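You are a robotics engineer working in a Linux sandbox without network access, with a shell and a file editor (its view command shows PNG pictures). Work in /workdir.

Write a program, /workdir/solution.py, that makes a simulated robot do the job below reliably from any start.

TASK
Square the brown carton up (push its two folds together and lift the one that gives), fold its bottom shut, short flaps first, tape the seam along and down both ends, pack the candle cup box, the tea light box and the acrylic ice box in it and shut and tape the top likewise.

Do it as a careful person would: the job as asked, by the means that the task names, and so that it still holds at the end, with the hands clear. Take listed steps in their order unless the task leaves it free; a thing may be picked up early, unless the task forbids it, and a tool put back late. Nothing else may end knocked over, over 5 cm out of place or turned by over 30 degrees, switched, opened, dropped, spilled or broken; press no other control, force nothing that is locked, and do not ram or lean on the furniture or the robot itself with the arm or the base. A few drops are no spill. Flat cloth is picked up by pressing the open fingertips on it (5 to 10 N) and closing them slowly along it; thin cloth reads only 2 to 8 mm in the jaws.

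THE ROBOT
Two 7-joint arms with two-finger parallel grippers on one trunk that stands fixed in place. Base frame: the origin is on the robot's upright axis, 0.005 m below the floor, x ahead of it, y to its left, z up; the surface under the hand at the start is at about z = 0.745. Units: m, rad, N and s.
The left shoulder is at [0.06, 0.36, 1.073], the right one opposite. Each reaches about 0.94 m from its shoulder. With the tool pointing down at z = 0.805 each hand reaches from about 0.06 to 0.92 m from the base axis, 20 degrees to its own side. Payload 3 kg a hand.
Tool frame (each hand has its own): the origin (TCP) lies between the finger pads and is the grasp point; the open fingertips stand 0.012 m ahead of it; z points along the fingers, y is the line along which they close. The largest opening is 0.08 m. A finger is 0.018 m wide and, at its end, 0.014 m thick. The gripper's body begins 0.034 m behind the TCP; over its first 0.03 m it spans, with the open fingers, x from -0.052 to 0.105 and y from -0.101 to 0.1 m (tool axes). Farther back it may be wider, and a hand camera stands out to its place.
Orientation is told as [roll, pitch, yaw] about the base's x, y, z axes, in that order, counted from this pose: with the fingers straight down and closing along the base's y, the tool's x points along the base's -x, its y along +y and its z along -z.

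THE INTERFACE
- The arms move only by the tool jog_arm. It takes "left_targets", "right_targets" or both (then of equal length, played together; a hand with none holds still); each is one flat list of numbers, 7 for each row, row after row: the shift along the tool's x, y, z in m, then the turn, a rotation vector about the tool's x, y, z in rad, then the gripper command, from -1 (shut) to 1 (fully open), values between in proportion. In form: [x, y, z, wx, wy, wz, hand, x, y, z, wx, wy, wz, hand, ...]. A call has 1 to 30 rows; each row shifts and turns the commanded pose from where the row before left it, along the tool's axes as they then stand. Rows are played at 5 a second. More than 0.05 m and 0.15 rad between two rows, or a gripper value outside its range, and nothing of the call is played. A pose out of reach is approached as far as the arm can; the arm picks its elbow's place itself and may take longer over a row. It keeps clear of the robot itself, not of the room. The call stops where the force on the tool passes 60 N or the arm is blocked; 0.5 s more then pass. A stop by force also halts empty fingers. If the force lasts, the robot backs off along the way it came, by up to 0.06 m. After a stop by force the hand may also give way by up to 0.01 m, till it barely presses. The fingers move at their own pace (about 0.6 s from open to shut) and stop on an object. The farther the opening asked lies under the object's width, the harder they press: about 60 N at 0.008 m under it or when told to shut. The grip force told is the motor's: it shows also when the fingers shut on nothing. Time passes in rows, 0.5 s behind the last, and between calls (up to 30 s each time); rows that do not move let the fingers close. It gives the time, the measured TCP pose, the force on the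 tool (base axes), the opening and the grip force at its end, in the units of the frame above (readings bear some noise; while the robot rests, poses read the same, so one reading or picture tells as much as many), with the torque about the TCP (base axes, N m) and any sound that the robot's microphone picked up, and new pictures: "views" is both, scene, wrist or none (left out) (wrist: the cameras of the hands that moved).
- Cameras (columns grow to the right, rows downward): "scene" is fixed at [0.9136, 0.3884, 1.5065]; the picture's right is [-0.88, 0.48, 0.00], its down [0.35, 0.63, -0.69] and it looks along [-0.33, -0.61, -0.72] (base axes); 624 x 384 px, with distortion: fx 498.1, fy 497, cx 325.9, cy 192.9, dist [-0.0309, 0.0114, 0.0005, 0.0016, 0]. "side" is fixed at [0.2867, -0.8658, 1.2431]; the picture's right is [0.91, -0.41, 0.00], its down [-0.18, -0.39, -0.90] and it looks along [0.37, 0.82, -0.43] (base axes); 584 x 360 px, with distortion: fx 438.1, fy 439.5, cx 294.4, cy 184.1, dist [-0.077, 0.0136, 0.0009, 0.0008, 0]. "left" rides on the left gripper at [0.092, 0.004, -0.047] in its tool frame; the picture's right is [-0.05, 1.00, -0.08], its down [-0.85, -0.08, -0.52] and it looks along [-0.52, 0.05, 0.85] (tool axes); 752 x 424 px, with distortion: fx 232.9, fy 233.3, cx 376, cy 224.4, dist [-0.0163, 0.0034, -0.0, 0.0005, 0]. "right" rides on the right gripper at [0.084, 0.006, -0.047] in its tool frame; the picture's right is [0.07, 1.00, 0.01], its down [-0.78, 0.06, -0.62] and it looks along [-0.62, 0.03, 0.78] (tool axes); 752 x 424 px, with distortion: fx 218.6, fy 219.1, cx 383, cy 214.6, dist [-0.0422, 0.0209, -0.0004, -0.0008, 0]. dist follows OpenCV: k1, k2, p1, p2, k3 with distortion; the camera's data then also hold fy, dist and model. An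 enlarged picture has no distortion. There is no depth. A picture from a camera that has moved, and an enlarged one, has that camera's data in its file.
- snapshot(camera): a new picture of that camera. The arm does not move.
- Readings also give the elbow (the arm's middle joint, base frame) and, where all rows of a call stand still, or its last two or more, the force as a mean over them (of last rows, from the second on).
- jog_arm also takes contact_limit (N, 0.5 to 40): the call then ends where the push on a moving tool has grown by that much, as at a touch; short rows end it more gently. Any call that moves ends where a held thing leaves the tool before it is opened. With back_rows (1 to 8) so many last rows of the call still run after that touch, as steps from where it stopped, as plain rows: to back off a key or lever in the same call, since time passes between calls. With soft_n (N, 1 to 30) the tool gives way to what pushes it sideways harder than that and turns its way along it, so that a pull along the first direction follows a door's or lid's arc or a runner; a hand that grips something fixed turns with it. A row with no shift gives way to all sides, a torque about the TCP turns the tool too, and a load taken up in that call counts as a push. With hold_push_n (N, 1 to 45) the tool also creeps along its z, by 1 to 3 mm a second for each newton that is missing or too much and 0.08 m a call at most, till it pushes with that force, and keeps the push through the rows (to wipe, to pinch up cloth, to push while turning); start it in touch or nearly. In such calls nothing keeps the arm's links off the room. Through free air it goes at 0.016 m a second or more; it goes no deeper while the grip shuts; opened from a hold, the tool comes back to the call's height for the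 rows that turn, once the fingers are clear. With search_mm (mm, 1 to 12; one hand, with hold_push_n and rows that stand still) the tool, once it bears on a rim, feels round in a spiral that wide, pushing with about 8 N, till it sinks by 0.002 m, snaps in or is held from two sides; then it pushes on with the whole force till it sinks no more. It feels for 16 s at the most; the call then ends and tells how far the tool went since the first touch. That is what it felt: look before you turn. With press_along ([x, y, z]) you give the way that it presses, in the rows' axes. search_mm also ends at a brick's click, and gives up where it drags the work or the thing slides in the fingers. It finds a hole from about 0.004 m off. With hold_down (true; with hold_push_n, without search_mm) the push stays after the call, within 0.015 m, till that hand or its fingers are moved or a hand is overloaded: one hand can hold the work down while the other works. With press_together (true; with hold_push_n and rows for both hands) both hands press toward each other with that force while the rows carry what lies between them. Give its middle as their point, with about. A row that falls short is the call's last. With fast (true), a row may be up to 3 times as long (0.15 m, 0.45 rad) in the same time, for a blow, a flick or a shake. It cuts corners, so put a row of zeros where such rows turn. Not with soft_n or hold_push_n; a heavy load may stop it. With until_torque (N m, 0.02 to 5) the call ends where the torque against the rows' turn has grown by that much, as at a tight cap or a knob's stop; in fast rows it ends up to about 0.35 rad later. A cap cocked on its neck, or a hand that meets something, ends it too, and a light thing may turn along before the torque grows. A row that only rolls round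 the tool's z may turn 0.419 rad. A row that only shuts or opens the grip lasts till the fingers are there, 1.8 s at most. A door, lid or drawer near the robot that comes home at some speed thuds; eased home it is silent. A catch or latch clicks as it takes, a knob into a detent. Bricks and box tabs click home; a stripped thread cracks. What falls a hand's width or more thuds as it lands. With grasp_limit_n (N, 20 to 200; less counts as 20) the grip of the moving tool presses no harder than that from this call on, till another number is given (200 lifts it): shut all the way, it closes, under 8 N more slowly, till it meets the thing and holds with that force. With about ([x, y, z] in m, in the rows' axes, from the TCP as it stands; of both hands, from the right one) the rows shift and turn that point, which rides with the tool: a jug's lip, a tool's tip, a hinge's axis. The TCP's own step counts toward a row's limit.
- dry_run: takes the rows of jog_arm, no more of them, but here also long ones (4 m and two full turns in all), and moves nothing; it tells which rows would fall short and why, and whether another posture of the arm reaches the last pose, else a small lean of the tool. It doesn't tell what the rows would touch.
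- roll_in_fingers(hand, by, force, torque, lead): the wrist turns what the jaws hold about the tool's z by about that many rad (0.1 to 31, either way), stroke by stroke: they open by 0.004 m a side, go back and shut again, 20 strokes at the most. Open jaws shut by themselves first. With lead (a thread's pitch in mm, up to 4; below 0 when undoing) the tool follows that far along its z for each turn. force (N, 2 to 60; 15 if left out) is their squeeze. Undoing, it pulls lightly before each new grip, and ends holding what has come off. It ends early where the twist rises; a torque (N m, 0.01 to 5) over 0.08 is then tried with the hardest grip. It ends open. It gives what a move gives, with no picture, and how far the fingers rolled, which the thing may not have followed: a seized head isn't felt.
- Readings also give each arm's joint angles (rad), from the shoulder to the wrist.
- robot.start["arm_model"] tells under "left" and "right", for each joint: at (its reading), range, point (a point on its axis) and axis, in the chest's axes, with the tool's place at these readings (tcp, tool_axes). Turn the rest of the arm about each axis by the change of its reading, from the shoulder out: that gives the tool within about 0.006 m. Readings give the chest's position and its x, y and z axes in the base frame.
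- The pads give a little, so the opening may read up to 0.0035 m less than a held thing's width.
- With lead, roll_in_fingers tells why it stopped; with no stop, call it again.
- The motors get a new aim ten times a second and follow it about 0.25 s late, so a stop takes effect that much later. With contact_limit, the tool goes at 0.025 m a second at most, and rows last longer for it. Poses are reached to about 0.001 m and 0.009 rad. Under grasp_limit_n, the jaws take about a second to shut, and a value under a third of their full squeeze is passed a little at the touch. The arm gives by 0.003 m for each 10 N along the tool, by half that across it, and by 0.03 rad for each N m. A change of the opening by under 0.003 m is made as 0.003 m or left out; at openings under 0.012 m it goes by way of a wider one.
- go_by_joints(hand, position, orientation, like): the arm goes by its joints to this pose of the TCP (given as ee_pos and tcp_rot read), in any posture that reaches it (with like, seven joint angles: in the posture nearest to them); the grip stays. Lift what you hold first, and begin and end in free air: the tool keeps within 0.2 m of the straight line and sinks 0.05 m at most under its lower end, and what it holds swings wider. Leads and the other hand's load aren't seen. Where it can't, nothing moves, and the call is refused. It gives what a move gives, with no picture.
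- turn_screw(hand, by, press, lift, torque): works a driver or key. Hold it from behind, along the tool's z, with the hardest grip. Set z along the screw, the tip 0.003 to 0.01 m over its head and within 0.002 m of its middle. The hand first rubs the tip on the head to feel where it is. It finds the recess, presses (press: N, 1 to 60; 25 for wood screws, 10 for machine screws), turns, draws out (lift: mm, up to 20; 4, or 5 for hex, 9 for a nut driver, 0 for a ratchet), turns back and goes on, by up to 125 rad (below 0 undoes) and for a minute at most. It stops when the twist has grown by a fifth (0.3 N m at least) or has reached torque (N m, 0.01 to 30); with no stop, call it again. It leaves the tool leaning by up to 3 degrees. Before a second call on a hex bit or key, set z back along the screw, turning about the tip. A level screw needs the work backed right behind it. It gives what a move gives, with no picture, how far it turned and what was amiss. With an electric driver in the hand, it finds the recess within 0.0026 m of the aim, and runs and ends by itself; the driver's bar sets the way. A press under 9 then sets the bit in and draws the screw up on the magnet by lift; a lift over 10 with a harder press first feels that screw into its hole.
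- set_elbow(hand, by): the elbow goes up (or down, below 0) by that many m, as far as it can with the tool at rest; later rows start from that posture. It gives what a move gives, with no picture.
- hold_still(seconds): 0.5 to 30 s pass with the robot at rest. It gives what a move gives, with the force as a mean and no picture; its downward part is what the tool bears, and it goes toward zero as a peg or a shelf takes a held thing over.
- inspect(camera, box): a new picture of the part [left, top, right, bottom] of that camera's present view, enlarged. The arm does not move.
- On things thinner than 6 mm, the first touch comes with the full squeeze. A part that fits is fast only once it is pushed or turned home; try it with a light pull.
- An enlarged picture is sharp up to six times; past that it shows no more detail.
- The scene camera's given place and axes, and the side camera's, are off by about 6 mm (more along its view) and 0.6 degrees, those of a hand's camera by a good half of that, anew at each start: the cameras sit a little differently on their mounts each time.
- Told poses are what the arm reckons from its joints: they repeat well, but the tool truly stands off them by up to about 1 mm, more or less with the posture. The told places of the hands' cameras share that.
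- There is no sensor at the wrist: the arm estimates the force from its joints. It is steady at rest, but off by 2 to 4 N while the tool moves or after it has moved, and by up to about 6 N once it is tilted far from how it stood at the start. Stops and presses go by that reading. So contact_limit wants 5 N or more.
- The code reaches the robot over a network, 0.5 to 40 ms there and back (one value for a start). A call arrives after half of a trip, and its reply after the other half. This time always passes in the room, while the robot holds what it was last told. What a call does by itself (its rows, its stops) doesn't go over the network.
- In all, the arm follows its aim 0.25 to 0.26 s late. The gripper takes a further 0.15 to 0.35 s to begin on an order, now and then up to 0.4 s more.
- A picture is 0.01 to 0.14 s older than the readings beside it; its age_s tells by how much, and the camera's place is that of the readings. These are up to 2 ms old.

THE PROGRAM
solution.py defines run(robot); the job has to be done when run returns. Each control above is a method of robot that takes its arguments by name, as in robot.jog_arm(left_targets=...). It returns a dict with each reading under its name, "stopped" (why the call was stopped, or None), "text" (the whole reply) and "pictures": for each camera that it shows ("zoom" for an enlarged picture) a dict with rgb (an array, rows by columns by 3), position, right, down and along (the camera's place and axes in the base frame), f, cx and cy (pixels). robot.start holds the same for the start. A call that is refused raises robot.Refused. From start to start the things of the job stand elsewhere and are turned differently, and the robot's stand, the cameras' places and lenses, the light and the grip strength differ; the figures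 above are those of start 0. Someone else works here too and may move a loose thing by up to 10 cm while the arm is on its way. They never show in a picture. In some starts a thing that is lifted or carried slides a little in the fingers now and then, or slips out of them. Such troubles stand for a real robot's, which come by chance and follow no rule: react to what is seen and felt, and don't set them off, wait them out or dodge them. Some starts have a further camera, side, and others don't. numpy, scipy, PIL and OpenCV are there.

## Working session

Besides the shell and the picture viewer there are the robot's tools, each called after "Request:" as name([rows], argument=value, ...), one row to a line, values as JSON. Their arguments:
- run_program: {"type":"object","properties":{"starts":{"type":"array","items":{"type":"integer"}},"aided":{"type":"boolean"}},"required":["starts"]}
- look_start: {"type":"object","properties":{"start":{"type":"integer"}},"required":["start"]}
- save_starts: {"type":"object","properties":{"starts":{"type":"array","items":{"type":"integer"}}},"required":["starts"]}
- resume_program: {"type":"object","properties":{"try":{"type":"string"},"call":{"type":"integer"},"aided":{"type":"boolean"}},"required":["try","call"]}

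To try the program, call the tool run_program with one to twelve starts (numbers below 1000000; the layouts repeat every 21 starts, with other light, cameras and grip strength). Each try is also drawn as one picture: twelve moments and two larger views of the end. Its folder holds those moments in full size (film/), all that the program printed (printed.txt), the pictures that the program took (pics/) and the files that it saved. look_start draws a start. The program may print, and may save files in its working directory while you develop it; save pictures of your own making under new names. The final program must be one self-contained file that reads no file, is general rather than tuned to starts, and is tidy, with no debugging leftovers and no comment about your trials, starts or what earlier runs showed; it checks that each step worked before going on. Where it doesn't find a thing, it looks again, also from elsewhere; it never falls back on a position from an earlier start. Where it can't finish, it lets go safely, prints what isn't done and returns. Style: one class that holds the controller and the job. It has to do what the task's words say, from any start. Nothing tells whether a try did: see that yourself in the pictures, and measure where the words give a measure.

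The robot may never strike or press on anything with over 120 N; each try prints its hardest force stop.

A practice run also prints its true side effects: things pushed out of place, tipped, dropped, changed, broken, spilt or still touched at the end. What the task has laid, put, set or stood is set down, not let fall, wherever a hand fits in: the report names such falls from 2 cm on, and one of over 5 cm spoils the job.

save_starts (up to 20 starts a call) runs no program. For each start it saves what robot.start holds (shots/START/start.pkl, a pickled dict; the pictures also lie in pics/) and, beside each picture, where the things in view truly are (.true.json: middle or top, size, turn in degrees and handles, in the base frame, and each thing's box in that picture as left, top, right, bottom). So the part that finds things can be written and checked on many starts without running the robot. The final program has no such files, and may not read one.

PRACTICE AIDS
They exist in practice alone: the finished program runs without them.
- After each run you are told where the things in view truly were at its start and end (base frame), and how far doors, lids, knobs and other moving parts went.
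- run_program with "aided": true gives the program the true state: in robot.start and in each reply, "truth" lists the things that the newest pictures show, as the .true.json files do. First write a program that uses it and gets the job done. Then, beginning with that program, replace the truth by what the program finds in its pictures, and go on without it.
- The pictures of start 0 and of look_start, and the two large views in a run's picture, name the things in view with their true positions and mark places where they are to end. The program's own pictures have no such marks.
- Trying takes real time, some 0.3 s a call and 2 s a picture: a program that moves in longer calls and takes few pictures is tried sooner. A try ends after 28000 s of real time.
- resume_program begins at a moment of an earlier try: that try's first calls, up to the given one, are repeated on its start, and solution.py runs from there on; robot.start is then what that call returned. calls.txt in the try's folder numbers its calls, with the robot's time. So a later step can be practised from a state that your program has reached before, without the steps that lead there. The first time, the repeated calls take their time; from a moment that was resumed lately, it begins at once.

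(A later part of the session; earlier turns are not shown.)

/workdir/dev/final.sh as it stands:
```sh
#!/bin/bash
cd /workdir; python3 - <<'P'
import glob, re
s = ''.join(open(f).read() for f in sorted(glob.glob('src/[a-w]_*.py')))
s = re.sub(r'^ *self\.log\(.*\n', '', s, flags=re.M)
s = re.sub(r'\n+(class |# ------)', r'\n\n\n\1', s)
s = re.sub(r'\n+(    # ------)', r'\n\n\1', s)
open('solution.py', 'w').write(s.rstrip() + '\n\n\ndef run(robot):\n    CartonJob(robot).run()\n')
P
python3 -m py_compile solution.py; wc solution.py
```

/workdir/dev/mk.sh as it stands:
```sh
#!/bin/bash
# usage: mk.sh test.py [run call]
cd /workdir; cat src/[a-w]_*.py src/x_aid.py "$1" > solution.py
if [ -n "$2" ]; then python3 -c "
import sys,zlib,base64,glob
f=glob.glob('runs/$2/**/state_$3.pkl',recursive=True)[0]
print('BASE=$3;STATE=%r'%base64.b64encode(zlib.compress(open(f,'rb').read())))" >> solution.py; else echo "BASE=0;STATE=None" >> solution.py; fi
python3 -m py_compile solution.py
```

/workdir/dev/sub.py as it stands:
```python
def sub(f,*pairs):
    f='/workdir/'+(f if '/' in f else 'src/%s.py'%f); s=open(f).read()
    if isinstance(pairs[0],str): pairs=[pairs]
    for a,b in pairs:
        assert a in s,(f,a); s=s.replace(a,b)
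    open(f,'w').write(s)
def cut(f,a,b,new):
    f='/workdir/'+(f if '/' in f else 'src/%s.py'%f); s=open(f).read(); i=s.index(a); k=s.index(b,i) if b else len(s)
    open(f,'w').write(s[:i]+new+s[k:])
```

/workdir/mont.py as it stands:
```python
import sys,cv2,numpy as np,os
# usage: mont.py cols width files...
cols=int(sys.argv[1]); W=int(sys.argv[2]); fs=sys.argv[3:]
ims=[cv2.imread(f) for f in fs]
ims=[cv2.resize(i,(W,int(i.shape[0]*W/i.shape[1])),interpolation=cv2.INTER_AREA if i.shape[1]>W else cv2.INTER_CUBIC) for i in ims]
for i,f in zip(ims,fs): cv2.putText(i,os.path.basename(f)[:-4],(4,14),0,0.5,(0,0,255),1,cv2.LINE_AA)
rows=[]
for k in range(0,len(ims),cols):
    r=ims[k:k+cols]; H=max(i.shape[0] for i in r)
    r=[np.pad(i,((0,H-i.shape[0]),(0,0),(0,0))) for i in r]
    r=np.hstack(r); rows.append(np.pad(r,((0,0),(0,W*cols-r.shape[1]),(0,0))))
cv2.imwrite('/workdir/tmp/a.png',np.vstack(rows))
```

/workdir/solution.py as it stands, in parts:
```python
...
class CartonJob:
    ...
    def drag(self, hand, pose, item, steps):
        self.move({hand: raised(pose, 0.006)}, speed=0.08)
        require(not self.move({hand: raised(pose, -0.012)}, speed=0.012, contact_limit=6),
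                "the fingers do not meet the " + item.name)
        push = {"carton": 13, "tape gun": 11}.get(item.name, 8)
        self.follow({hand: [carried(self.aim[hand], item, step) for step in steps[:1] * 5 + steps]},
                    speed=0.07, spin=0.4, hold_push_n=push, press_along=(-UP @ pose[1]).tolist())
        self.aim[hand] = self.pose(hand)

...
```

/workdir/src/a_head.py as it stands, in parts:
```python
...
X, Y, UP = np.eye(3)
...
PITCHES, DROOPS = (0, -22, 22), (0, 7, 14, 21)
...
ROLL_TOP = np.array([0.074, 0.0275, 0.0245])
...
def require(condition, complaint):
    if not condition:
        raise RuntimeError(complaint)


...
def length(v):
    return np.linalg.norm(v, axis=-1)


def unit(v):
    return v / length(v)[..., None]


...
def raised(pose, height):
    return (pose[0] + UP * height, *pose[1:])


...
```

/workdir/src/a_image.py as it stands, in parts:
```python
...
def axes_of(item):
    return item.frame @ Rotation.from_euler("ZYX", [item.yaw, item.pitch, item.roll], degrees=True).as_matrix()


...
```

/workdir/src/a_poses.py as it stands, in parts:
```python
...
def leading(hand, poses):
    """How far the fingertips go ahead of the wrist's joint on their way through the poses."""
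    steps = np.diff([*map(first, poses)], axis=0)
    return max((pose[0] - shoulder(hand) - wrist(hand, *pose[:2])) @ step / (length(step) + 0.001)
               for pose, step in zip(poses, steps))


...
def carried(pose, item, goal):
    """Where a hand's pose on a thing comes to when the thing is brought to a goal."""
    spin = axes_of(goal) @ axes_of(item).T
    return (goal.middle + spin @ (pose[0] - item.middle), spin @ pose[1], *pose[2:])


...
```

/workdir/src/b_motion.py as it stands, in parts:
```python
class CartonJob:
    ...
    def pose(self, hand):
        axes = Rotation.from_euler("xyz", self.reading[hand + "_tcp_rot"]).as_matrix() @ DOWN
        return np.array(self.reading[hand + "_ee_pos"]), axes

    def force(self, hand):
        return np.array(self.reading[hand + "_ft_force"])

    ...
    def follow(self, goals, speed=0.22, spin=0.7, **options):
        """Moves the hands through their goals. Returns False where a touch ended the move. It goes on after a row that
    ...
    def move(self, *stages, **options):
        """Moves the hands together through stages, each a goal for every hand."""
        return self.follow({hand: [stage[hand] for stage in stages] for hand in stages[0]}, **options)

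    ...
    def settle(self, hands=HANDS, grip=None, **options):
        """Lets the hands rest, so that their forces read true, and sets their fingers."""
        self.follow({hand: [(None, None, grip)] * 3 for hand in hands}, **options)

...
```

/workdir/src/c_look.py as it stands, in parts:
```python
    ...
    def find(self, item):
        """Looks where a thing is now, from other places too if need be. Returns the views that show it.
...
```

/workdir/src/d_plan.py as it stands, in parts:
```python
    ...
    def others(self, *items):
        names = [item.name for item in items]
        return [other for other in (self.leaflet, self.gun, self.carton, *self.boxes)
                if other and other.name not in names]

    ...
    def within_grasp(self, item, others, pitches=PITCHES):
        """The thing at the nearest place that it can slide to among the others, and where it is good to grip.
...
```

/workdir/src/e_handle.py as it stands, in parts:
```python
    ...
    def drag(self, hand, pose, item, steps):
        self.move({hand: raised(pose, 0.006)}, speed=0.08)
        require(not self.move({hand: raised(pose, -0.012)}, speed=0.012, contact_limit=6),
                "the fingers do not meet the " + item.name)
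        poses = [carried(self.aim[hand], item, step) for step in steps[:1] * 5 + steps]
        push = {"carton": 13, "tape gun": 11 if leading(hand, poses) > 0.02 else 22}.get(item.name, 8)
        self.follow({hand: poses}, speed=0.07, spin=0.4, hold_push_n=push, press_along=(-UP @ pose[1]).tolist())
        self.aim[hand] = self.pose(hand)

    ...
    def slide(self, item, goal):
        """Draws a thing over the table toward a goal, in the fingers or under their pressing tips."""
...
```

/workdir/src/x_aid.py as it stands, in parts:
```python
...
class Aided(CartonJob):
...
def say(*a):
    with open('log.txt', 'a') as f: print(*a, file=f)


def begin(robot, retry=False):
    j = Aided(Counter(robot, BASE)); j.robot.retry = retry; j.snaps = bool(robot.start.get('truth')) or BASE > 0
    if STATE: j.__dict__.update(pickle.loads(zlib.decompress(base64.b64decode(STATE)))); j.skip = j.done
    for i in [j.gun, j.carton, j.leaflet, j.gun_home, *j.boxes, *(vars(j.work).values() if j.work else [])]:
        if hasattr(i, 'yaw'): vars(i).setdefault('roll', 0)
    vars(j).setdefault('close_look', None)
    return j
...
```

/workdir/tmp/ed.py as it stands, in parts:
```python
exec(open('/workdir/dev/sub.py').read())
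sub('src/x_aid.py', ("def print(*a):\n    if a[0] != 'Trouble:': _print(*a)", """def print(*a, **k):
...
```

Request:
resume_program(try="140_start197", call=73)

```text
start 197: the program ran to its end; ended at 270 s after 23 calls; force stops 0; side effects: carton taper is still touched; picture: runs/141_start197/film.png
truly, at the start (base frame, m): brown carton middle [0.636, -0.215, 0.737], turned -44.0 degrees; candle cup box middle [0.482, -0.029, 0.756], turned -85.0 degrees; brown carton inside top [0.605, -0.247, 0.806], turned -44.0 degrees; tea light box middle [0.668, 0.029, 0.754], turned 157.0 degrees; acrylic ice box middle [0.658, 0.188, 0.755], turned -68.0 degrees; brown carton left bottom flap middle [0.56, -0.254, 0.743], turned to 0.0 degrees (shut 90.0, open 0.0); brown carton front bottom flap middle [0.577, -0.276, 0.737], turned to 0.0 degrees (shut 90.0, open 0.0); brown carton left wall middle [0.616, -0.196, 0.743], turned to 2.0 degrees (shut 90.0, open 0.0); brown carton back bottom flap middle [0.674, -0.37, 0.745], turned to 0.0 degrees (shut 90.0, open 0.0); brown carton right bottom flap middle [0.697, -0.386, 0.739], turned to -0.0 degrees (shut 90.0, open 0.0); brown carton back wall middle [0.733, -0.308, 0.745], turned to 178.0 degrees (shut 90.0, open 0.0); brown carton left top flap middle [0.673, -0.137, 0.743], turned to 0.0 degrees (shut 90.0, open 0.0); brown carton right wall middle [0.754, -0.328, 0.739], turned to 2.0 degrees (shut 90.0, open 0.0); brown carton front top flap middle [0.695, -0.154, 0.737], turned to 0.0 degrees (shut 90.0, open 0.0); brown carton back top flap middle [0.792, -0.247, 0.745], turned to 0.0 degrees (shut 90.0, open 0.0); brown carton right top flap middle [0.81, -0.269, 0.739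], turned to -0.0 degrees (shut 90.0, open 0.0)
truly, at the end (base frame, m): brown carton middle [0.564, -0.004, 0.737], turned -63.0 degrees; candle cup box middle [0.754, 0.348, 0.756], turned -175.0 degrees; brown carton inside top [0.524, -0.024, 0.806], turned -63.0 degrees; tea light box middle [0.788, -0.075, 0.754], turned 127.0 degrees; acrylic ice box middle [0.658, 0.188, 0.755], turned -68.0 degrees; red tape gun middle [1.017, -0.331, 0.764], turned 62.0 degrees; brown carton back top flap middle [0.694, -0.072, 0.804], turned to 0.0 degrees (shut 90.0, open 0.0); leaflet middle [0.952, 0.089, 0.867], turned -39.0 degrees; brown carton back wall middle [0.618, -0.11, 0.804], turned to 152.0 degrees (shut 90.0, open 0.0); brown carton right bottom flap middle [0.562, -0.179, 0.768], turned to -0.0 degrees (shut 90.0, open 0.0); brown carton back bottom flap middle [0.542, -0.149, 0.804], turned to 0.0 degrees (shut 90.0, open 0.0); door middle [0.522, 0.958, 0.994], turned to 0.0 degrees (shut 0.0, open 100.0)
truly, parts that move: brown carton left bottom flap turns from 90 (shut) to 0 (open) degrees: 0 at the start, 0 to 0 on the way, 0 at the end; brown carton front bottom flap turns from 90 (shut) to 0 (open) degrees: 0 at the start, 0 to 0.1 on the way, 0.1 at the end; brown carton left wall turns from 90 (shut) to 0 (open) degrees: 2 at the start, 2 to 87.8 on the way, 28 at the end; brown carton back bottom flap turns from 90 (shut) to 0 (open) degrees: 0 at the start, 0 to 0 on the way, 0 at the end; brown carton right bottom flap turns from 90 (shut) to 0 (open) degrees: -0 at the start, -0 to -0 on the way, -0 at the end; brown carton back wall turns from 90 (shut) to 0 (open) degrees: 178 at the start, 92.2 to 178 on the way, 152 at the end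; brown carton left top flap turns from 90 (shut) to 0 (open) degrees: 0 at the start, 0 to 0 on the way, 0 at the end; brown carton right wall turns from 90 (shut) to 0 (open) degrees: 2 at the start, 2 to 87.8 on the way, 28 at the end
```

```bash
cd /workdir; cut -c1-150 runs/141*/log.txt
```

```text
76 found: tape gun at [ 1.02  -0.361  0.763] 84.6 support 0.84
78 approach: tape gun at [ 1.02  -0.361  0.763] 84.6 | there at [ 1.02  -0.359  0.763] 85.4 | gain 0.00 support 0.69
  [80] ['stopped in row 6 (right hand']
81 slid: 0.0092 L[-0.6 -0.3 -0.2] R[23.2  8.3 24.9] | 
84 found: tape gun at [ 1.016 -0.373  0.763] 61.7 support 0.85
   RESULT drag tape gun [216.  28.   0.] -23
86 approach: tape gun at [ 1.016 -0.373  0.763] 61.7 | there at [ 1.013 -0.373  0.763] 60.6 | gain 0.00 support 0.73
  [87] ['right hand out of reach, approached as far as the arm can: row 3 (row 3: the arm is stretched; short by 0.008 m and 0.0 rad)'] [-0.   1.6  0.
  [88] ['right hand out of reach, approached as far as the arm can: row 3 (row 3: the arm is stretched; short by 0.003 m and 0.0 rad)'] [ 0.   1.6  0.
  [89] ['right hand out of reach, approached as far as the arm can: row 1 (row 1: the arm is stretched; short by 0.006 m and 0.0 rad)'] [ 0.   1.6  0.
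  [90] ['right hand out of reach, approached as far as the arm can: row 1 (row 1: the arm is stretched; short by 0.007 m and 0.0 rad)'] [ 0.   1.6  0.
  [91] ['right hand out of reach, approached as far as the arm can: row 1 (row 1: the arm is stretched; short by 0.008 m and 0.0 rad)'] [ 0.   1.6  0.
  [92] ['right hand out of reach, approached as far as the arm can: row 1 (row 1: the arm is stretched; short by 0.009 m and 0.0 rad)'] [ 0.   1.6  0.
  [93] ['right hand out of reach, approached as far as the arm can: row 1 (row 1: the arm is stretched; short by 0.011 m and 0.0 rad)'] [ 0.   1.6  0.
  [94] ['right hand out of reach, approached as far as the arm can: row 1 (row 1: the arm is stretched; short by 0.012 m and 0.0 rad)'] [ 0.   1.6  0.
  [95] ['right hand out of reach, approached as far as the arm can: row 1 (row 1: the arm is stretched; short by 0.013 m and 0.0 rad)'] [ 0.   1.6  0.
  [96] ['right hand out of reach, approached as far as the arm can: row 1 (row 1: the arm is stretched; short by 0.016 m and 0.0 rad)'] [ 0.1  1.6  0.
96 trouble:  L[-1.6  0.6  2.2] R[-2.   2.8  2.2] | 
TROUBLE require:86 < drag:1405 < slide:1438 < slide:2260 < bring:1549 < clear_away:1574 < fetch_gun:1607 the fingers do not meet the tape gun
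CRASH Traceback (most recent call last):
  File "solution.py", line 2103, in insist
    return step(*arguments)
  File "solution.py", line 1607, in fetch_gun
    self.clear_away(self.gun, taken_up([dict(raising(self.carton, 0.04))], []))
    ~~~~~~~~~~~~~~~^^^^^^^^^^^^^^^^^^^^^^^^^^^^^^^^^^^^^^^^^^^^^^^^^^^^^^^^^^^^
  File "solution.py", line 1574, in clear_away
    self.bring(item, self.within_grasp(item, self.others(item), needed))
    ~~~~~~~~~~^^^^^^^^^^^^^^^^^^^^^^^^^^^^^^^^^^^^^^^^^^^^^^^^^^^^^^^^^^
  File "solution.py", line 1549, in bring
    self.slide(item, goal)
    ~~~~~~~~~~^^^^^^^^^^^^
  File "solution.py", line 2260, in slide
    CartonJob.slide(s, item, goal)
    ~~~~~~~~~~~~~~~^^^^^^^^^^^^^^^
  File "solution.py", line 1438, in slide
    draw(hand, pose, item, steps)
    ~~~~^^^^^^^^^^^^^^^^^^^^^^^^^
  File "solution.py", line 1405, in drag
    require(not self.move({hand: raised(pose, -0.012)}, speed=0.012, contact_limit=6),
    ~~~~~~~^^^^^^^^^^^^^^^^^^^^^^^^^^^^^^^^^^^^^^^^^^^^^^^^^^^^^^^^^^^^^^^^^^^^^^^^^^^
            "the fingers do not meet the " + item.name)
            ^^^^^^^^^^^^^^^^^^^^^^^^^^^^^^^^^^^^^^^^^^^
  File "solution.py", line 86, in require
    raise RuntimeError(complaint)
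RuntimeError: the fingers do not meet the tape gun

During handling of the above exception, another exception occurred:

Traceback (most recent call last):
  File "solution.py", line 2266, in run
    s.insist(s.fetch_gun)
    ~~~~~~~~^^^^^^^^^^^^^
  File "solution.py", line 2225, in insist
    CartonJob.insist(s, step, *a); s.done += 1
    ~~~~~~~~~~~~~~~~^^^^^^^^^^^^^
  File "solution.py", line 2107, in insist
    self.recover()
    ~~~~~~~~~~~~^^
  File "solution.py", line 2230, in recover
    if not s.robot.retry: raise RuntimeError('no retry')
                          ^^^^^^^^^^^^^^^^^^^^^^^^^^^^^^
RuntimeError: no retry
```

```bash
cd /workdir && cat > dev/t_drag.py <<'E'

def drag(s, hand, pose, item, steps):
    s.move({hand: raised(pose, 0.006)}, speed=0.08)
    s.settle([hand]); say('free', s.force(hand), 'short', length((item.middle + axes_of(item) @ ROLL_TOP - pose[0] - pose[1] @ [0, -0.025, 0.012])[:2]))
    require(not s.move({hand: raised(pose, -0.012)}, speed=0.012, contact_limit=6), "meet")
    say('touch', s.pose(hand)[0] - pose[0], s.force(hand))
    start = s.aim[hand]; way = unit(steps[-1].middle - item.middle)
    for d in (0, 0.006, 0.012, 0.03):
        s.follow({hand: [(start[0] * [1, 1, 0] + UP * s.aim[hand][0][2] + way * d, start[1])] * (5 if d == 0 else 1)}, speed=0.02, hold_push_n=PUSH, press_along=(-UP @ pose[1]).tolist(), views='wrist')
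        s.aim[hand] = s.pose(hand)
        say(d, s.pose(hand)[0] - pose[0], s.force(hand), s.robot.last.get('red tape gun'))
Aided.drag = drag
PUSH = 7
def run(robot):
    s = begin(robot, False); s.snaps = False; s.skip = 0
    try:
        s.find(s.gun); s.slide(s.gun, s.within_grasp(s.gun, s.others(s.gun), PITCHES))
    except Exception as e: say('CRASH', traceback.format_exc())
E
dev/mk.sh dev/t_drag.py 140_start197 73
```

```text
(no output)
```

Request:
resume_program(try="140_start197", call=73, aided=true)

```text
start 197: the program ran to its end; ended at 254 s after 15 calls; force stops 0; side effects: none; picture: runs/142_start197/film.png
truly, at the start (base frame, m): brown carton middle [0.636, -0.215, 0.737], turned -44.0 degrees; candle cup box middle [0.482, -0.029, 0.756], turned -85.0 degrees; brown carton inside top [0.605, -0.247, 0.806], turned -44.0 degrees; tea light box middle [0.668, 0.029, 0.754], turned 157.0 degrees; acrylic ice box middle [0.658, 0.188, 0.755], turned -68.0 degrees; brown carton left bottom flap middle [0.56, -0.254, 0.743], turned to 0.0 degrees (shut 90.0, open 0.0); brown carton front bottom flap middle [0.577, -0.276, 0.737], turned to 0.0 degrees (shut 90.0, open 0.0); brown carton left wall middle [0.616, -0.196, 0.743], turned to 2.0 degrees (shut 90.0, open 0.0); brown carton back bottom flap middle [0.674, -0.37, 0.745], turned to 0.0 degrees (shut 90.0, open 0.0); brown carton right bottom flap middle [0.697, -0.386, 0.739], turned to -0.0 degrees (shut 90.0, open 0.0); brown carton back wall middle [0.733, -0.308, 0.745], turned to 178.0 degrees (shut 90.0, open 0.0); brown carton left top flap middle [0.673, -0.137, 0.743], turned to 0.0 degrees (shut 90.0, open 0.0); brown carton right wall middle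 [0.754, -0.328, 0.739], turned to 2.0 degrees (shut 90.0, open 0.0); brown carton front top flap middle [0.695, -0.154, 0.737], turned to 0.0 degrees (shut 90.0, open 0.0); brown carton back top flap middle [0.792, -0.247, 0.745], turned to 0.0 degrees (shut 90.0, open 0.0); brown carton right top flap middle [0.81, -0.269, 0.739], turned to -0.0 degrees (shut 90.0, open 0.0)
truly, at the end (base frame, m): brown carton middle [0.564, -0.004, 0.737], turned -63.0 degrees; candle cup box middle [0.754, 0.348, 0.756], turned -175.0 degrees; brown carton inside top [0.524, -0.024, 0.806], turned -63.0 degrees; tea light box middle [0.788, -0.075, 0.754], turned 127.0 degrees; acrylic ice box middle [0.658, 0.188, 0.755], turned -68.0 degrees; brown carton back bottom flap middle [0.542, -0.149, 0.804], turned to 0.0 degrees (shut 90.0, open 0.0); brown carton right bottom flap middle [0.562, -0.179, 0.768], turned to -0.0 degrees (shut 90.0, open 0.0); brown carton right wall middle [0.634, -0.143, 0.769], turned to 28.0 degrees (shut 90.0, open 0.0); brown carton back wall middle [0.618, -0.11, 0.804], turned to 152.0 degrees (shut 90.0, open 0.0); door middle [0.522, 0.958, 0.994], turned to 0.0 degrees (shut 0.0, open 100.0)
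truly, parts that move: brown carton left bottom flap turns from 90 (shut) to 0 (open) degrees: 0 at the start, 0 to 0 on the way, 0 at the end; brown carton front bottom flap turns from 90 (shut) to 0 (open) degrees: 0 at the start, 0 to 0.1 on the way, 0.1 at the end; brown carton left wall turns from 90 (shut) to 0 (open) degrees: 2 at the start, 2 to 28 on the way, 28 at the end; brown carton back bottom flap turns from 90 (shut) to 0 (open) degrees: 0 at the start, 0 to 0 on the way, 0 at the end; brown carton right bottom flap turns from 90 (shut) to 0 (open) degrees: -0 at the start, -0 to -0 on the way, -0 at the end; brown carton back wall turns from 90 (shut) to 0 (open) degrees: 178 at the start, 152 to 178 on the way, 152 at the end; brown carton left top flap turns from 90 (shut) to 0 (open) degrees: 0 at the start, 0 to 0 on the way, 0 at the end; brown carton right wall turns from 90 (shut) to 0 (open) degrees: 2 at the start, 2 to 28 on the way, 28 at the end
```

```bash
cd /workdir; cut -c1-330 runs/142*/log.txt; python3 mont.py 3 600 $(ls /workdir/runs/142*/pics/*_right.png | tail -6)
```

```text
76 found: tape gun off [ 3. -1. -1.] yaw 0.7 support 0.84
78 approach: tape gun off [ 3. -1. -1.] yaw 0.7 | there off [ 3.  0. -1.] yaw 1.3 | gain 0.00 support 0.69
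free [ 0.6  2.6 -0.5] short 0.03399999999999997
  [81] ['stopped in row 5 (right hand']
touch [0.0008 0.0005 0.0009] [0.3 2.1 0.2]
0 [0.0005 0.0004 0.0003] [-0.2  2.1  6.3] {'name': 'red tape gun', 'centre': [1.004, -0.321, 0.764], 'size': [0.307, 0.125, 0.058], 'yaw': 84.0, 'tilt': 0, 'foot_top_z': [0.735, 0.793], 'handles': [[1.013, -0.416, 0.764]]}
0.006 [-0.005   0.0009 -0.0013] [0.  4.2 4.4] {'name': 'red tape gun', 'centre': [1.001, -0.321, 0.766], 'size': [0.307, 0.125, 0.058], 'yaw': 84.0, 'tilt': 6, 'foot_top_z': [0.731, 0.801], 'handles': [[1.009, -0.415, 0.768]]}
0.012 [-0.0113 -0.0019 -0.0028] [0.4 5.5 2.9] {'name': 'red tape gun', 'centre': [1.0, -0.321, 0.767], 'size': [0.307, 0.125, 0.058], 'yaw': 85.0, 'tilt': 9, 'foot_top_z': [0.729, 0.805], 'handles': [[1.008, -0.415, 0.77]]}
0.03 [-0.0277 -0.0054 -0.0053] [2.2 4.1 6. ] {'name': 'red tape gun', 'centre': [0.999, -0.321, 0.767], 'size': [0.307, 0.125, 0.058], 'yaw': 85.0, 'tilt': 9, 'foot_top_z': [0.729, 0.805], 'handles': [[1.008, -0.415, 0.77]]}
85 slid: 0.0094 L[-0.7  2.2  1.3] R[2.2 4.1 6. ] | 
88 found: tape gun at [ 1.019 -0.361  0.763] 84.7 support 0.88
```

View /workdir/tmp/a.png

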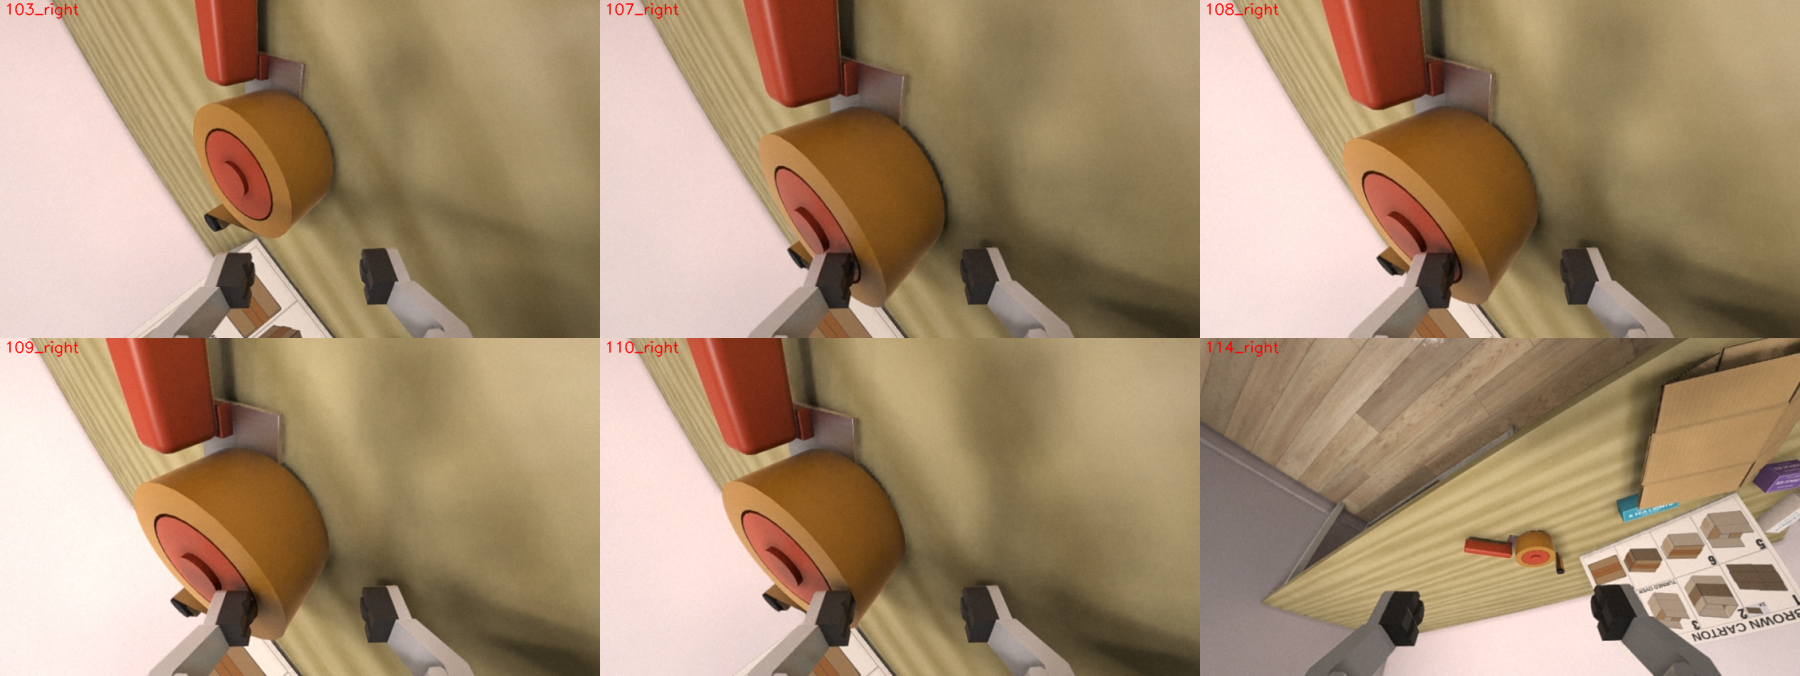

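```bash
cd /workdir && cat > tmp/e.py <<'E'
exec(open('dev/sub.py').read())
sub('e_handle', '''        poses = [carried(self.aim[hand], item, step) for step in steps[:1] * 5 + steps]
        push = {"carton": 13, "tape gun": 11 if leading(hand, poses) > 0.02 else 22}.get(item.name, 8)
        self.follow({hand: poses}, speed=0.07, spin=0.4, hold_push_n=push, press_along=(-UP @ pose[1]).tolist())
''', '''        push = {"carton": 13, "tape gun": 11}.get(item.name, 8)
        self.follow({hand: [carried(self.aim[hand], item, step) for step in steps[:1] * 5 + steps]},
                    speed=0.07, spin=0.4, hold_push_n=push, press_along=(-UP @ pose[1]).tolist())
''')
E
python3 tmp/e.py && dev/final.sh && cat src/f_open.py src/g_flaps.py
```

```text
  2120  13416 111906 solution.py
    # ------------------------------------------------------------------ squaring the carton up

    def lay_out(self):
        """Draws the flat carton toward its place till both hands have room to open it."""
        carton, blocks = self.carton, blocks_of(self.others(self.carton))
        self.find(carton)
        for wanted in (0.03, 0.02, 0.012, 0.008, 0.004, 0):
            spare = [room(*way, blocks) for stage in OPENING for way in opening(carton, *stage).items()]
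            spare.append(most_room(self.ways_to_raise(changed(carton, angle=35), 0.02), 0, blocks))
            if min(spare) > wanted or near(carton, self.work.flat, 0.012, 5):
                return
            self.slide(carton, self.work.flat)
        raise RuntimeError("the carton does not slide")

    def open_up(self):
        """Pushes the carton's two folds together and lifts the one that gives."""
        if self.carton.angle > 15 and most_room(self.ways_to_raise(self.carton, 0.02), 0, []) > -0.015:
            return
        self.lay_out()
        stages = [opening(self.carton, *stage) for stage in OPENING]
        self.approach(self.carton, {hand: raised(pose, 0.06) for hand, pose in stages[0].items()})
        self.move({hand: raised(pose, 0.012) for hand, pose in stages[0].items()}, speed=0.08)
        self.settle()
        self.aim = {hand: self.pose(hand) for hand in HANDS}
        self.move(*stages[:2], speed=0.03)
        self.carton.angle = 35.0
        for stage in stages[2:4]:
            self.move(stage, speed=0.015)
        self.move(*stages[4:], speed=0.04, spin=0.25)
        self.log("opened")
        self.wait(SETTING)
        self.move(*stages[:5:-1], *(opening(self.carton, angle, -0.004, 12, 25) for angle in (35, 25)),
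                  speed=0.04, spin=0.25)
        self.move({hand: (position + axes[:, 0] * 0.02 + UP * 0.04,)
                   for hand, (position, axes) in self.aim.items()}, speed=0.1)
        self.find(self.carton)
        require(self.carton.angle > 15, "the carton stays flat")

    def stand_up(self):
        """Lifts the half open carton by a bottom flap, and stands it on its top flaps."""
        carton = self.carton
        if not carton.lying:
            return
        self.open_up()
        hand, before = min(self.ways_to_raise(carton, 0.04), key=lambda way: toil(*way, []))
        pose, goal = dict(raising(carton))[hand], self.upended(carton)
        self.make_way(hand)
        self.approach(carton, {hand: raised(back_from(pose, 0.08), 0.05)})
        self.follow({hand: [raised(before, -0.02), raised(pose, -0.02), raised(pose, 0.005)]}, speed=0.1)
        self.shut_on_flaps([hand], lift=0.18)
        self.move({hand: dangling(pose, carton, goal, 0.06)}, speed=0.12)
        self.log("hanging")
        self.move({hand: dangling(pose, carton, goal, 0)}, speed=0.04)
        vars(carton).update(vars(goal))
        self.let_go([hand])
        self.find_carton()

    def shear(self):
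        """Works the carton past square by its short flaps, so that it springs back to square."""
        carton = self.carton
        goal = changed(self.upended(carton), angle=90.0)
        beyond = 135 if carton.angle < 90 else 70
        self.pinch(held_flaps(carton, False), 5 - np.mean(carton.folds[::2]), 10)
        self.move(bending(held_flaps(carton, False), 25, 0.03), speed=0.1)
        for start, end, seconds in ((carton.angle, beyond, SETTING), (beyond, 90, 0.5)):
            states = [changed(goal, angle=angle) for angle in np.linspace(start, end, 12)]
            self.move(*(bending(held_flaps(state, False), 25, 0.03) for state in states), speed=0.1, spin=0.45)
            self.wait(seconds)
        self.move(bending(held_flaps(goal, False), 12, 0.001), speed=0.05)
        vars(carton).update(vars(goal))
        self.let_go(HANDS)
        self.find_carton()
        require(abs(carton.angle - 90) < 3, "the carton does not stay square")
        self.squared = True

    # ------------------------------------------------------------------ flaps

    def shut_on_flaps(self, hands, lift=0.0):
        self.settle(hands, SHUT)
        self.shift(hands, UP * lift)
        require(all(0.0012 < self.gap(hand) < 0.006 for hand in hands), "a flap is not in the fingers")

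    def pinch(self, flaps, splay, tilt):
        """Takes hold of flaps that are splayed so far, and brings them to the hands' tilt."""
        poses = {hand: (*on_flap(*flap, splay, tilt), jaws(0.026 + 0.001 * abs(tilt - splay)))
                 for hand, flap in flaps.items()}
        self.approach(self.carton, {hand: back_from(pose, 0.07) for hand, pose in poses.items()})
        self.move(poses, speed=0.08)
        self.move({hand: (*on_flap(*flap, tilt), jaws(0.02)) for hand, flap in flaps.items()}, speed=0.05)
        self.shut_on_flaps(flaps)

    def splay(self, long):
        """Bends two opposite flaps outward till they stay there."""
        flaps, folds = held_flaps(self.carton, long), self.carton.folds[int(long)::2]
        if max(folds) < -25:
            return
        self.pinch(flaps, 0, 35 if long else 22)
        self.move(*(bending(flaps, *stage) for stage in SPLAYING), speed=0.1, spin=0.5)
        self.carton.folds[int(long)::2] = -52
        self.let_go(HANDS)
        self.find_carton()
        require(max(self.carton.folds[int(long)::2]) < -25, "the flaps do not stay out")

    def swivel(self, long):
        """Turns the carton till its long or its short walls face the hands."""
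        by = wrap(self.work.yaws[long] - self.carton.yaw + 60, 180) - 60
        self.draw_by_flap(changed(self.carton, middle=self.work.place + UP * self.carton.middle[2],
                                  yaw=self.carton.yaw + by))

    def draw_by_flap(self, goal):
        """Slides and turns the carton to a goal by its near flap."""
        carton = self.carton
        flaps = swivelling(carton, goal.middle, goal.yaw - carton.yaw)
        splay = -carton.folds[flap_index(carton, near_flap(carton))]
        tilt = np.clip(splay, 0, 20)
        self.make_way("left")
        self.pinch({"left": flaps[0]}, splay, tilt)
        self.move(*(bending({"left": flap}, tilt, 0.001) for flap in flaps), speed=0.08, spin=0.5)
        vars(carton).update(vars(goal))
        self.let_go(["left"])
        self.find_carton()
        require(near(carton, goal, 0.02, 6), "the carton does not follow")

    def push_in(self, outs, deepest):
        """Pushes flaps in, and holds them till their creases have set."""
        self.move(pushing(self.carton, outs, -62), speed=0.1)
        self.move(*(pushing(self.carton, outs, fold) for fold in np.linspace(-55, deepest, 20)), speed=0.045)
        self.log("pushed")
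        self.wait(SETTING)
        self.move(*(pushing(self.carton, outs, fold) for fold in (90, 75, 60, 45)), speed=0.04)
        self.withdraw(outs, 0.06)

    def fold_short_flaps(self, deepest):
        """Folds both at once, so that each hand holds the carton against the other."""
        carton, outs = self.carton, sides(self.carton, False)
        self.approach(carton, pushing(carton, outs, -62, 0.05))
        self.push_in(outs, deepest)
        carton.folds[::2] = deepest / 2
        self.find_carton()
        require(min(carton.folds[::2]) > 35, "a short flap stands up again")

    def fold_last_flap(self):
        """One hand braces the carton at its folded long flap while the other one pushes the second in."""
        carton, outs = self.carton, sides(self.carton, True)
        pusher, holder = sorted(HANDS, key=lambda hand: carton.folds[flap_index(carton, outs[hand])])
        down, flap = bracing(carton, holder), {pusher: outs[pusher]}
        self.approach(carton, {holder: raised(down[0], 0.03), **pushing(carton, flap, -62, 0.05)})
        self.follow({holder: down}, speed=0.05)
        self.log("braced")
        self.push_in(flap, 100)
        self.follow({holder: down[::-1]}, speed=0.04)
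        carton.folds[1::2] = 50
        self.find_carton()
        require(min(carton.folds[1::2]) > 33, "a long flap stands up again")

    def trap_short_flaps(self):
        """The right hand holds the short flaps shut while the left one rolls the far long flap over them. Then the
        right one presses that flap home, so that it keeps them down."""
        carton, out = self.carton, far_side(self.carton)
        index = flap_index(carton, out)
        rest = min(carton.folds[index], 45)
        before = trapping(carton, rest, 0.07, 0.04)
        self.approach(carton, {**before, "left": (*raised(before["left"], 0.05), jaws(0.036))})
        self.move(before, trapping(carton, rest, 0.07), speed=0.08)
        self.shut_on_flaps(["left"])
        self.move(*(trapping(carton, fold, -0.003) for fold in np.linspace(rest, 40, 10)), trapping(carton, 45, 0.02),
                  trapping(carton, 63, 0.06), speed=0.06, spin=0.5)
        down = pressing(carton, out)
        self.follow({"right": [raised(down[2], 0.025), down[2]]}, speed=0.06)
        self.let_go(["left"], 0.014)
        self.log("handed over")
        self.follow({"right": down[3:]}, speed=0.04)
        self.wait(SETTING)
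        self.follow({"right": down[::-1]}, speed=0.04)
        carton.folds[::2], carton.folds[index] = 85, 50
        self.find_carton()
        require(carton.folds[index] > 36, "the long flap does not stay over the short ones")

    def clasp(self, turned, height, lift):
        """Takes the carton between the fingertips of both hands, and lifts it."""
        carton, outs = self.carton, sides(self.carton, True)
        self.approach(carton, {hand: (carton.middle + slant(out, 35) * 0.22, lean(out, 25), OPEN)
                               for hand, out in outs.items()})
        self.move(*(clasping(carton, height + over, turned, -away)
                    for over, away in ((0.17, 0.06), (0.06, 0.04), (0, 0.03))))
        self.settle()
        self.aim = {hand: self.pose(hand) for hand in HANDS}
        free = self.force("left") - self.force("right")
        self.move(clasping(carton, height, turned, SQUEEZE), speed=0.04)
        self.move(clasping(carton, height + lift, turned, SQUEEZE), speed=0.07)
        self.log("clasped", (self.force("left") - self.force("right") - free) @ outs["left"])
        require((self.force("left") - self.force("right") - free) @ outs["left"] > 5, "the carton is not clasped")

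    def bring_carton(self, place):
        """Brings the squared carton to a place, turned as the work wants it."""
        carton, long = self.carton, abs(wrap(self.carton.yaw, 180)) < 45
        goal = changed(carton, middle=np.r_[place[:2], carton.middle[2]],
                       yaw=carton.yaw + wrap(self.work.yaws[long] - carton.yaw, 180))
        if near(carton, goal, 0.02, 6):
            return
        if min(carton.folds) < 20:
            return self.draw_by_flap(goal)
        turned = 2 * carton.lower_fold
        self.clasp(turned, 0.02, 0.015)
        self.move(*(clasping(step, 0.035, turned, SQUEEZE) for step in between(carton, goal)),
                  *(clasping(goal, 0.021, turned, squeeze) for squeeze in (SQUEEZE, -0.03)), speed=0.05, spin=0.3)
        self.move(clasping(goal, 0.19, turned, -0.06))
        vars(carton).update(vars(goal))
        self.find_carton()

    def restore_carton(self):
        self.bring_carton(self.work.place)

    def turn_over(self):
        """Turns the carton between both hands onto its shut bottom."""
        carton = changed(self.carton)
        if carton.lower_fold:
            return
        self.clasp(0, 0, 0.06)
        self.move(*(clasping(carton, 0.06, turned, SQUEEZE) for turned in range(6, 181, 6)),
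                  clasping(carton, -0.035, 180, SQUEEZE), speed=0.07)
        self.move(clasping(carton, -0.05, 180, SQUEEZE), speed=0.025, contact_limit=8)
        self.log("turned")
        vars(self.carton).update(vars(self.standing(carton.middle, carton.yaw, True)))
        self.work.room_ahead = NOWHERE
        self.move(clasping(carton, -0.047, 180, -0.03), speed=0.06)
        self.move(clasping(carton, 0.17, 180, -0.06))
        self.find_carton()

    def shows_inside(self, box):
        views, carton = self.find_carton(), self.carton
        inside = changed(box, middle=carton.middle, yaw=carton.yaw, size=(LENGTH, WIDTH, 2 * SHORT_HINGE))
        return tinted(views, inside) > 0.06

    def set_in(self, box):
        """Sets a box crosswise into the carton, at any depth that lets the flaps shut."""
        offset, height, roll, *pitches = PACKING[box.name]
        self.clear_away(box, self.work.room_ahead, pitches)
        along = heading(wrap(self.carton.yaw - 90, 180) + 90)
        middle = np.r_[(self.carton.middle + along * offset)[:2], self.table + height]
        goals = [changed(box, middle=middle, yaw=bearing(along) + by, frame=turn(np.cross(along, UP), roll))
                 for by in (90, -90)]
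        goal, over = self.take(box, goals, pitches), 0.095 if roll else 0.06
        self.approach(self.carton, {self.load.hand: raised(self.holding(goal), over + 0.04)})
        self.set_down(goal, over, slack=0.08 - height)

    def pack(self, name):
        """Packs a box, unless an attempt that was cut short has left it in the carton."""
        box = next(box for box in self.boxes if box.name == name)
        if not ((box is self.slipped or near(box, self.carton, 0.06, 360)) and self.shows_inside(box)):
            self.set_in(box)
            require(self.shows_inside(box), "the %s is not in the carton" % name)
        self.boxes = [other for other in self.boxes if other is not box]
```

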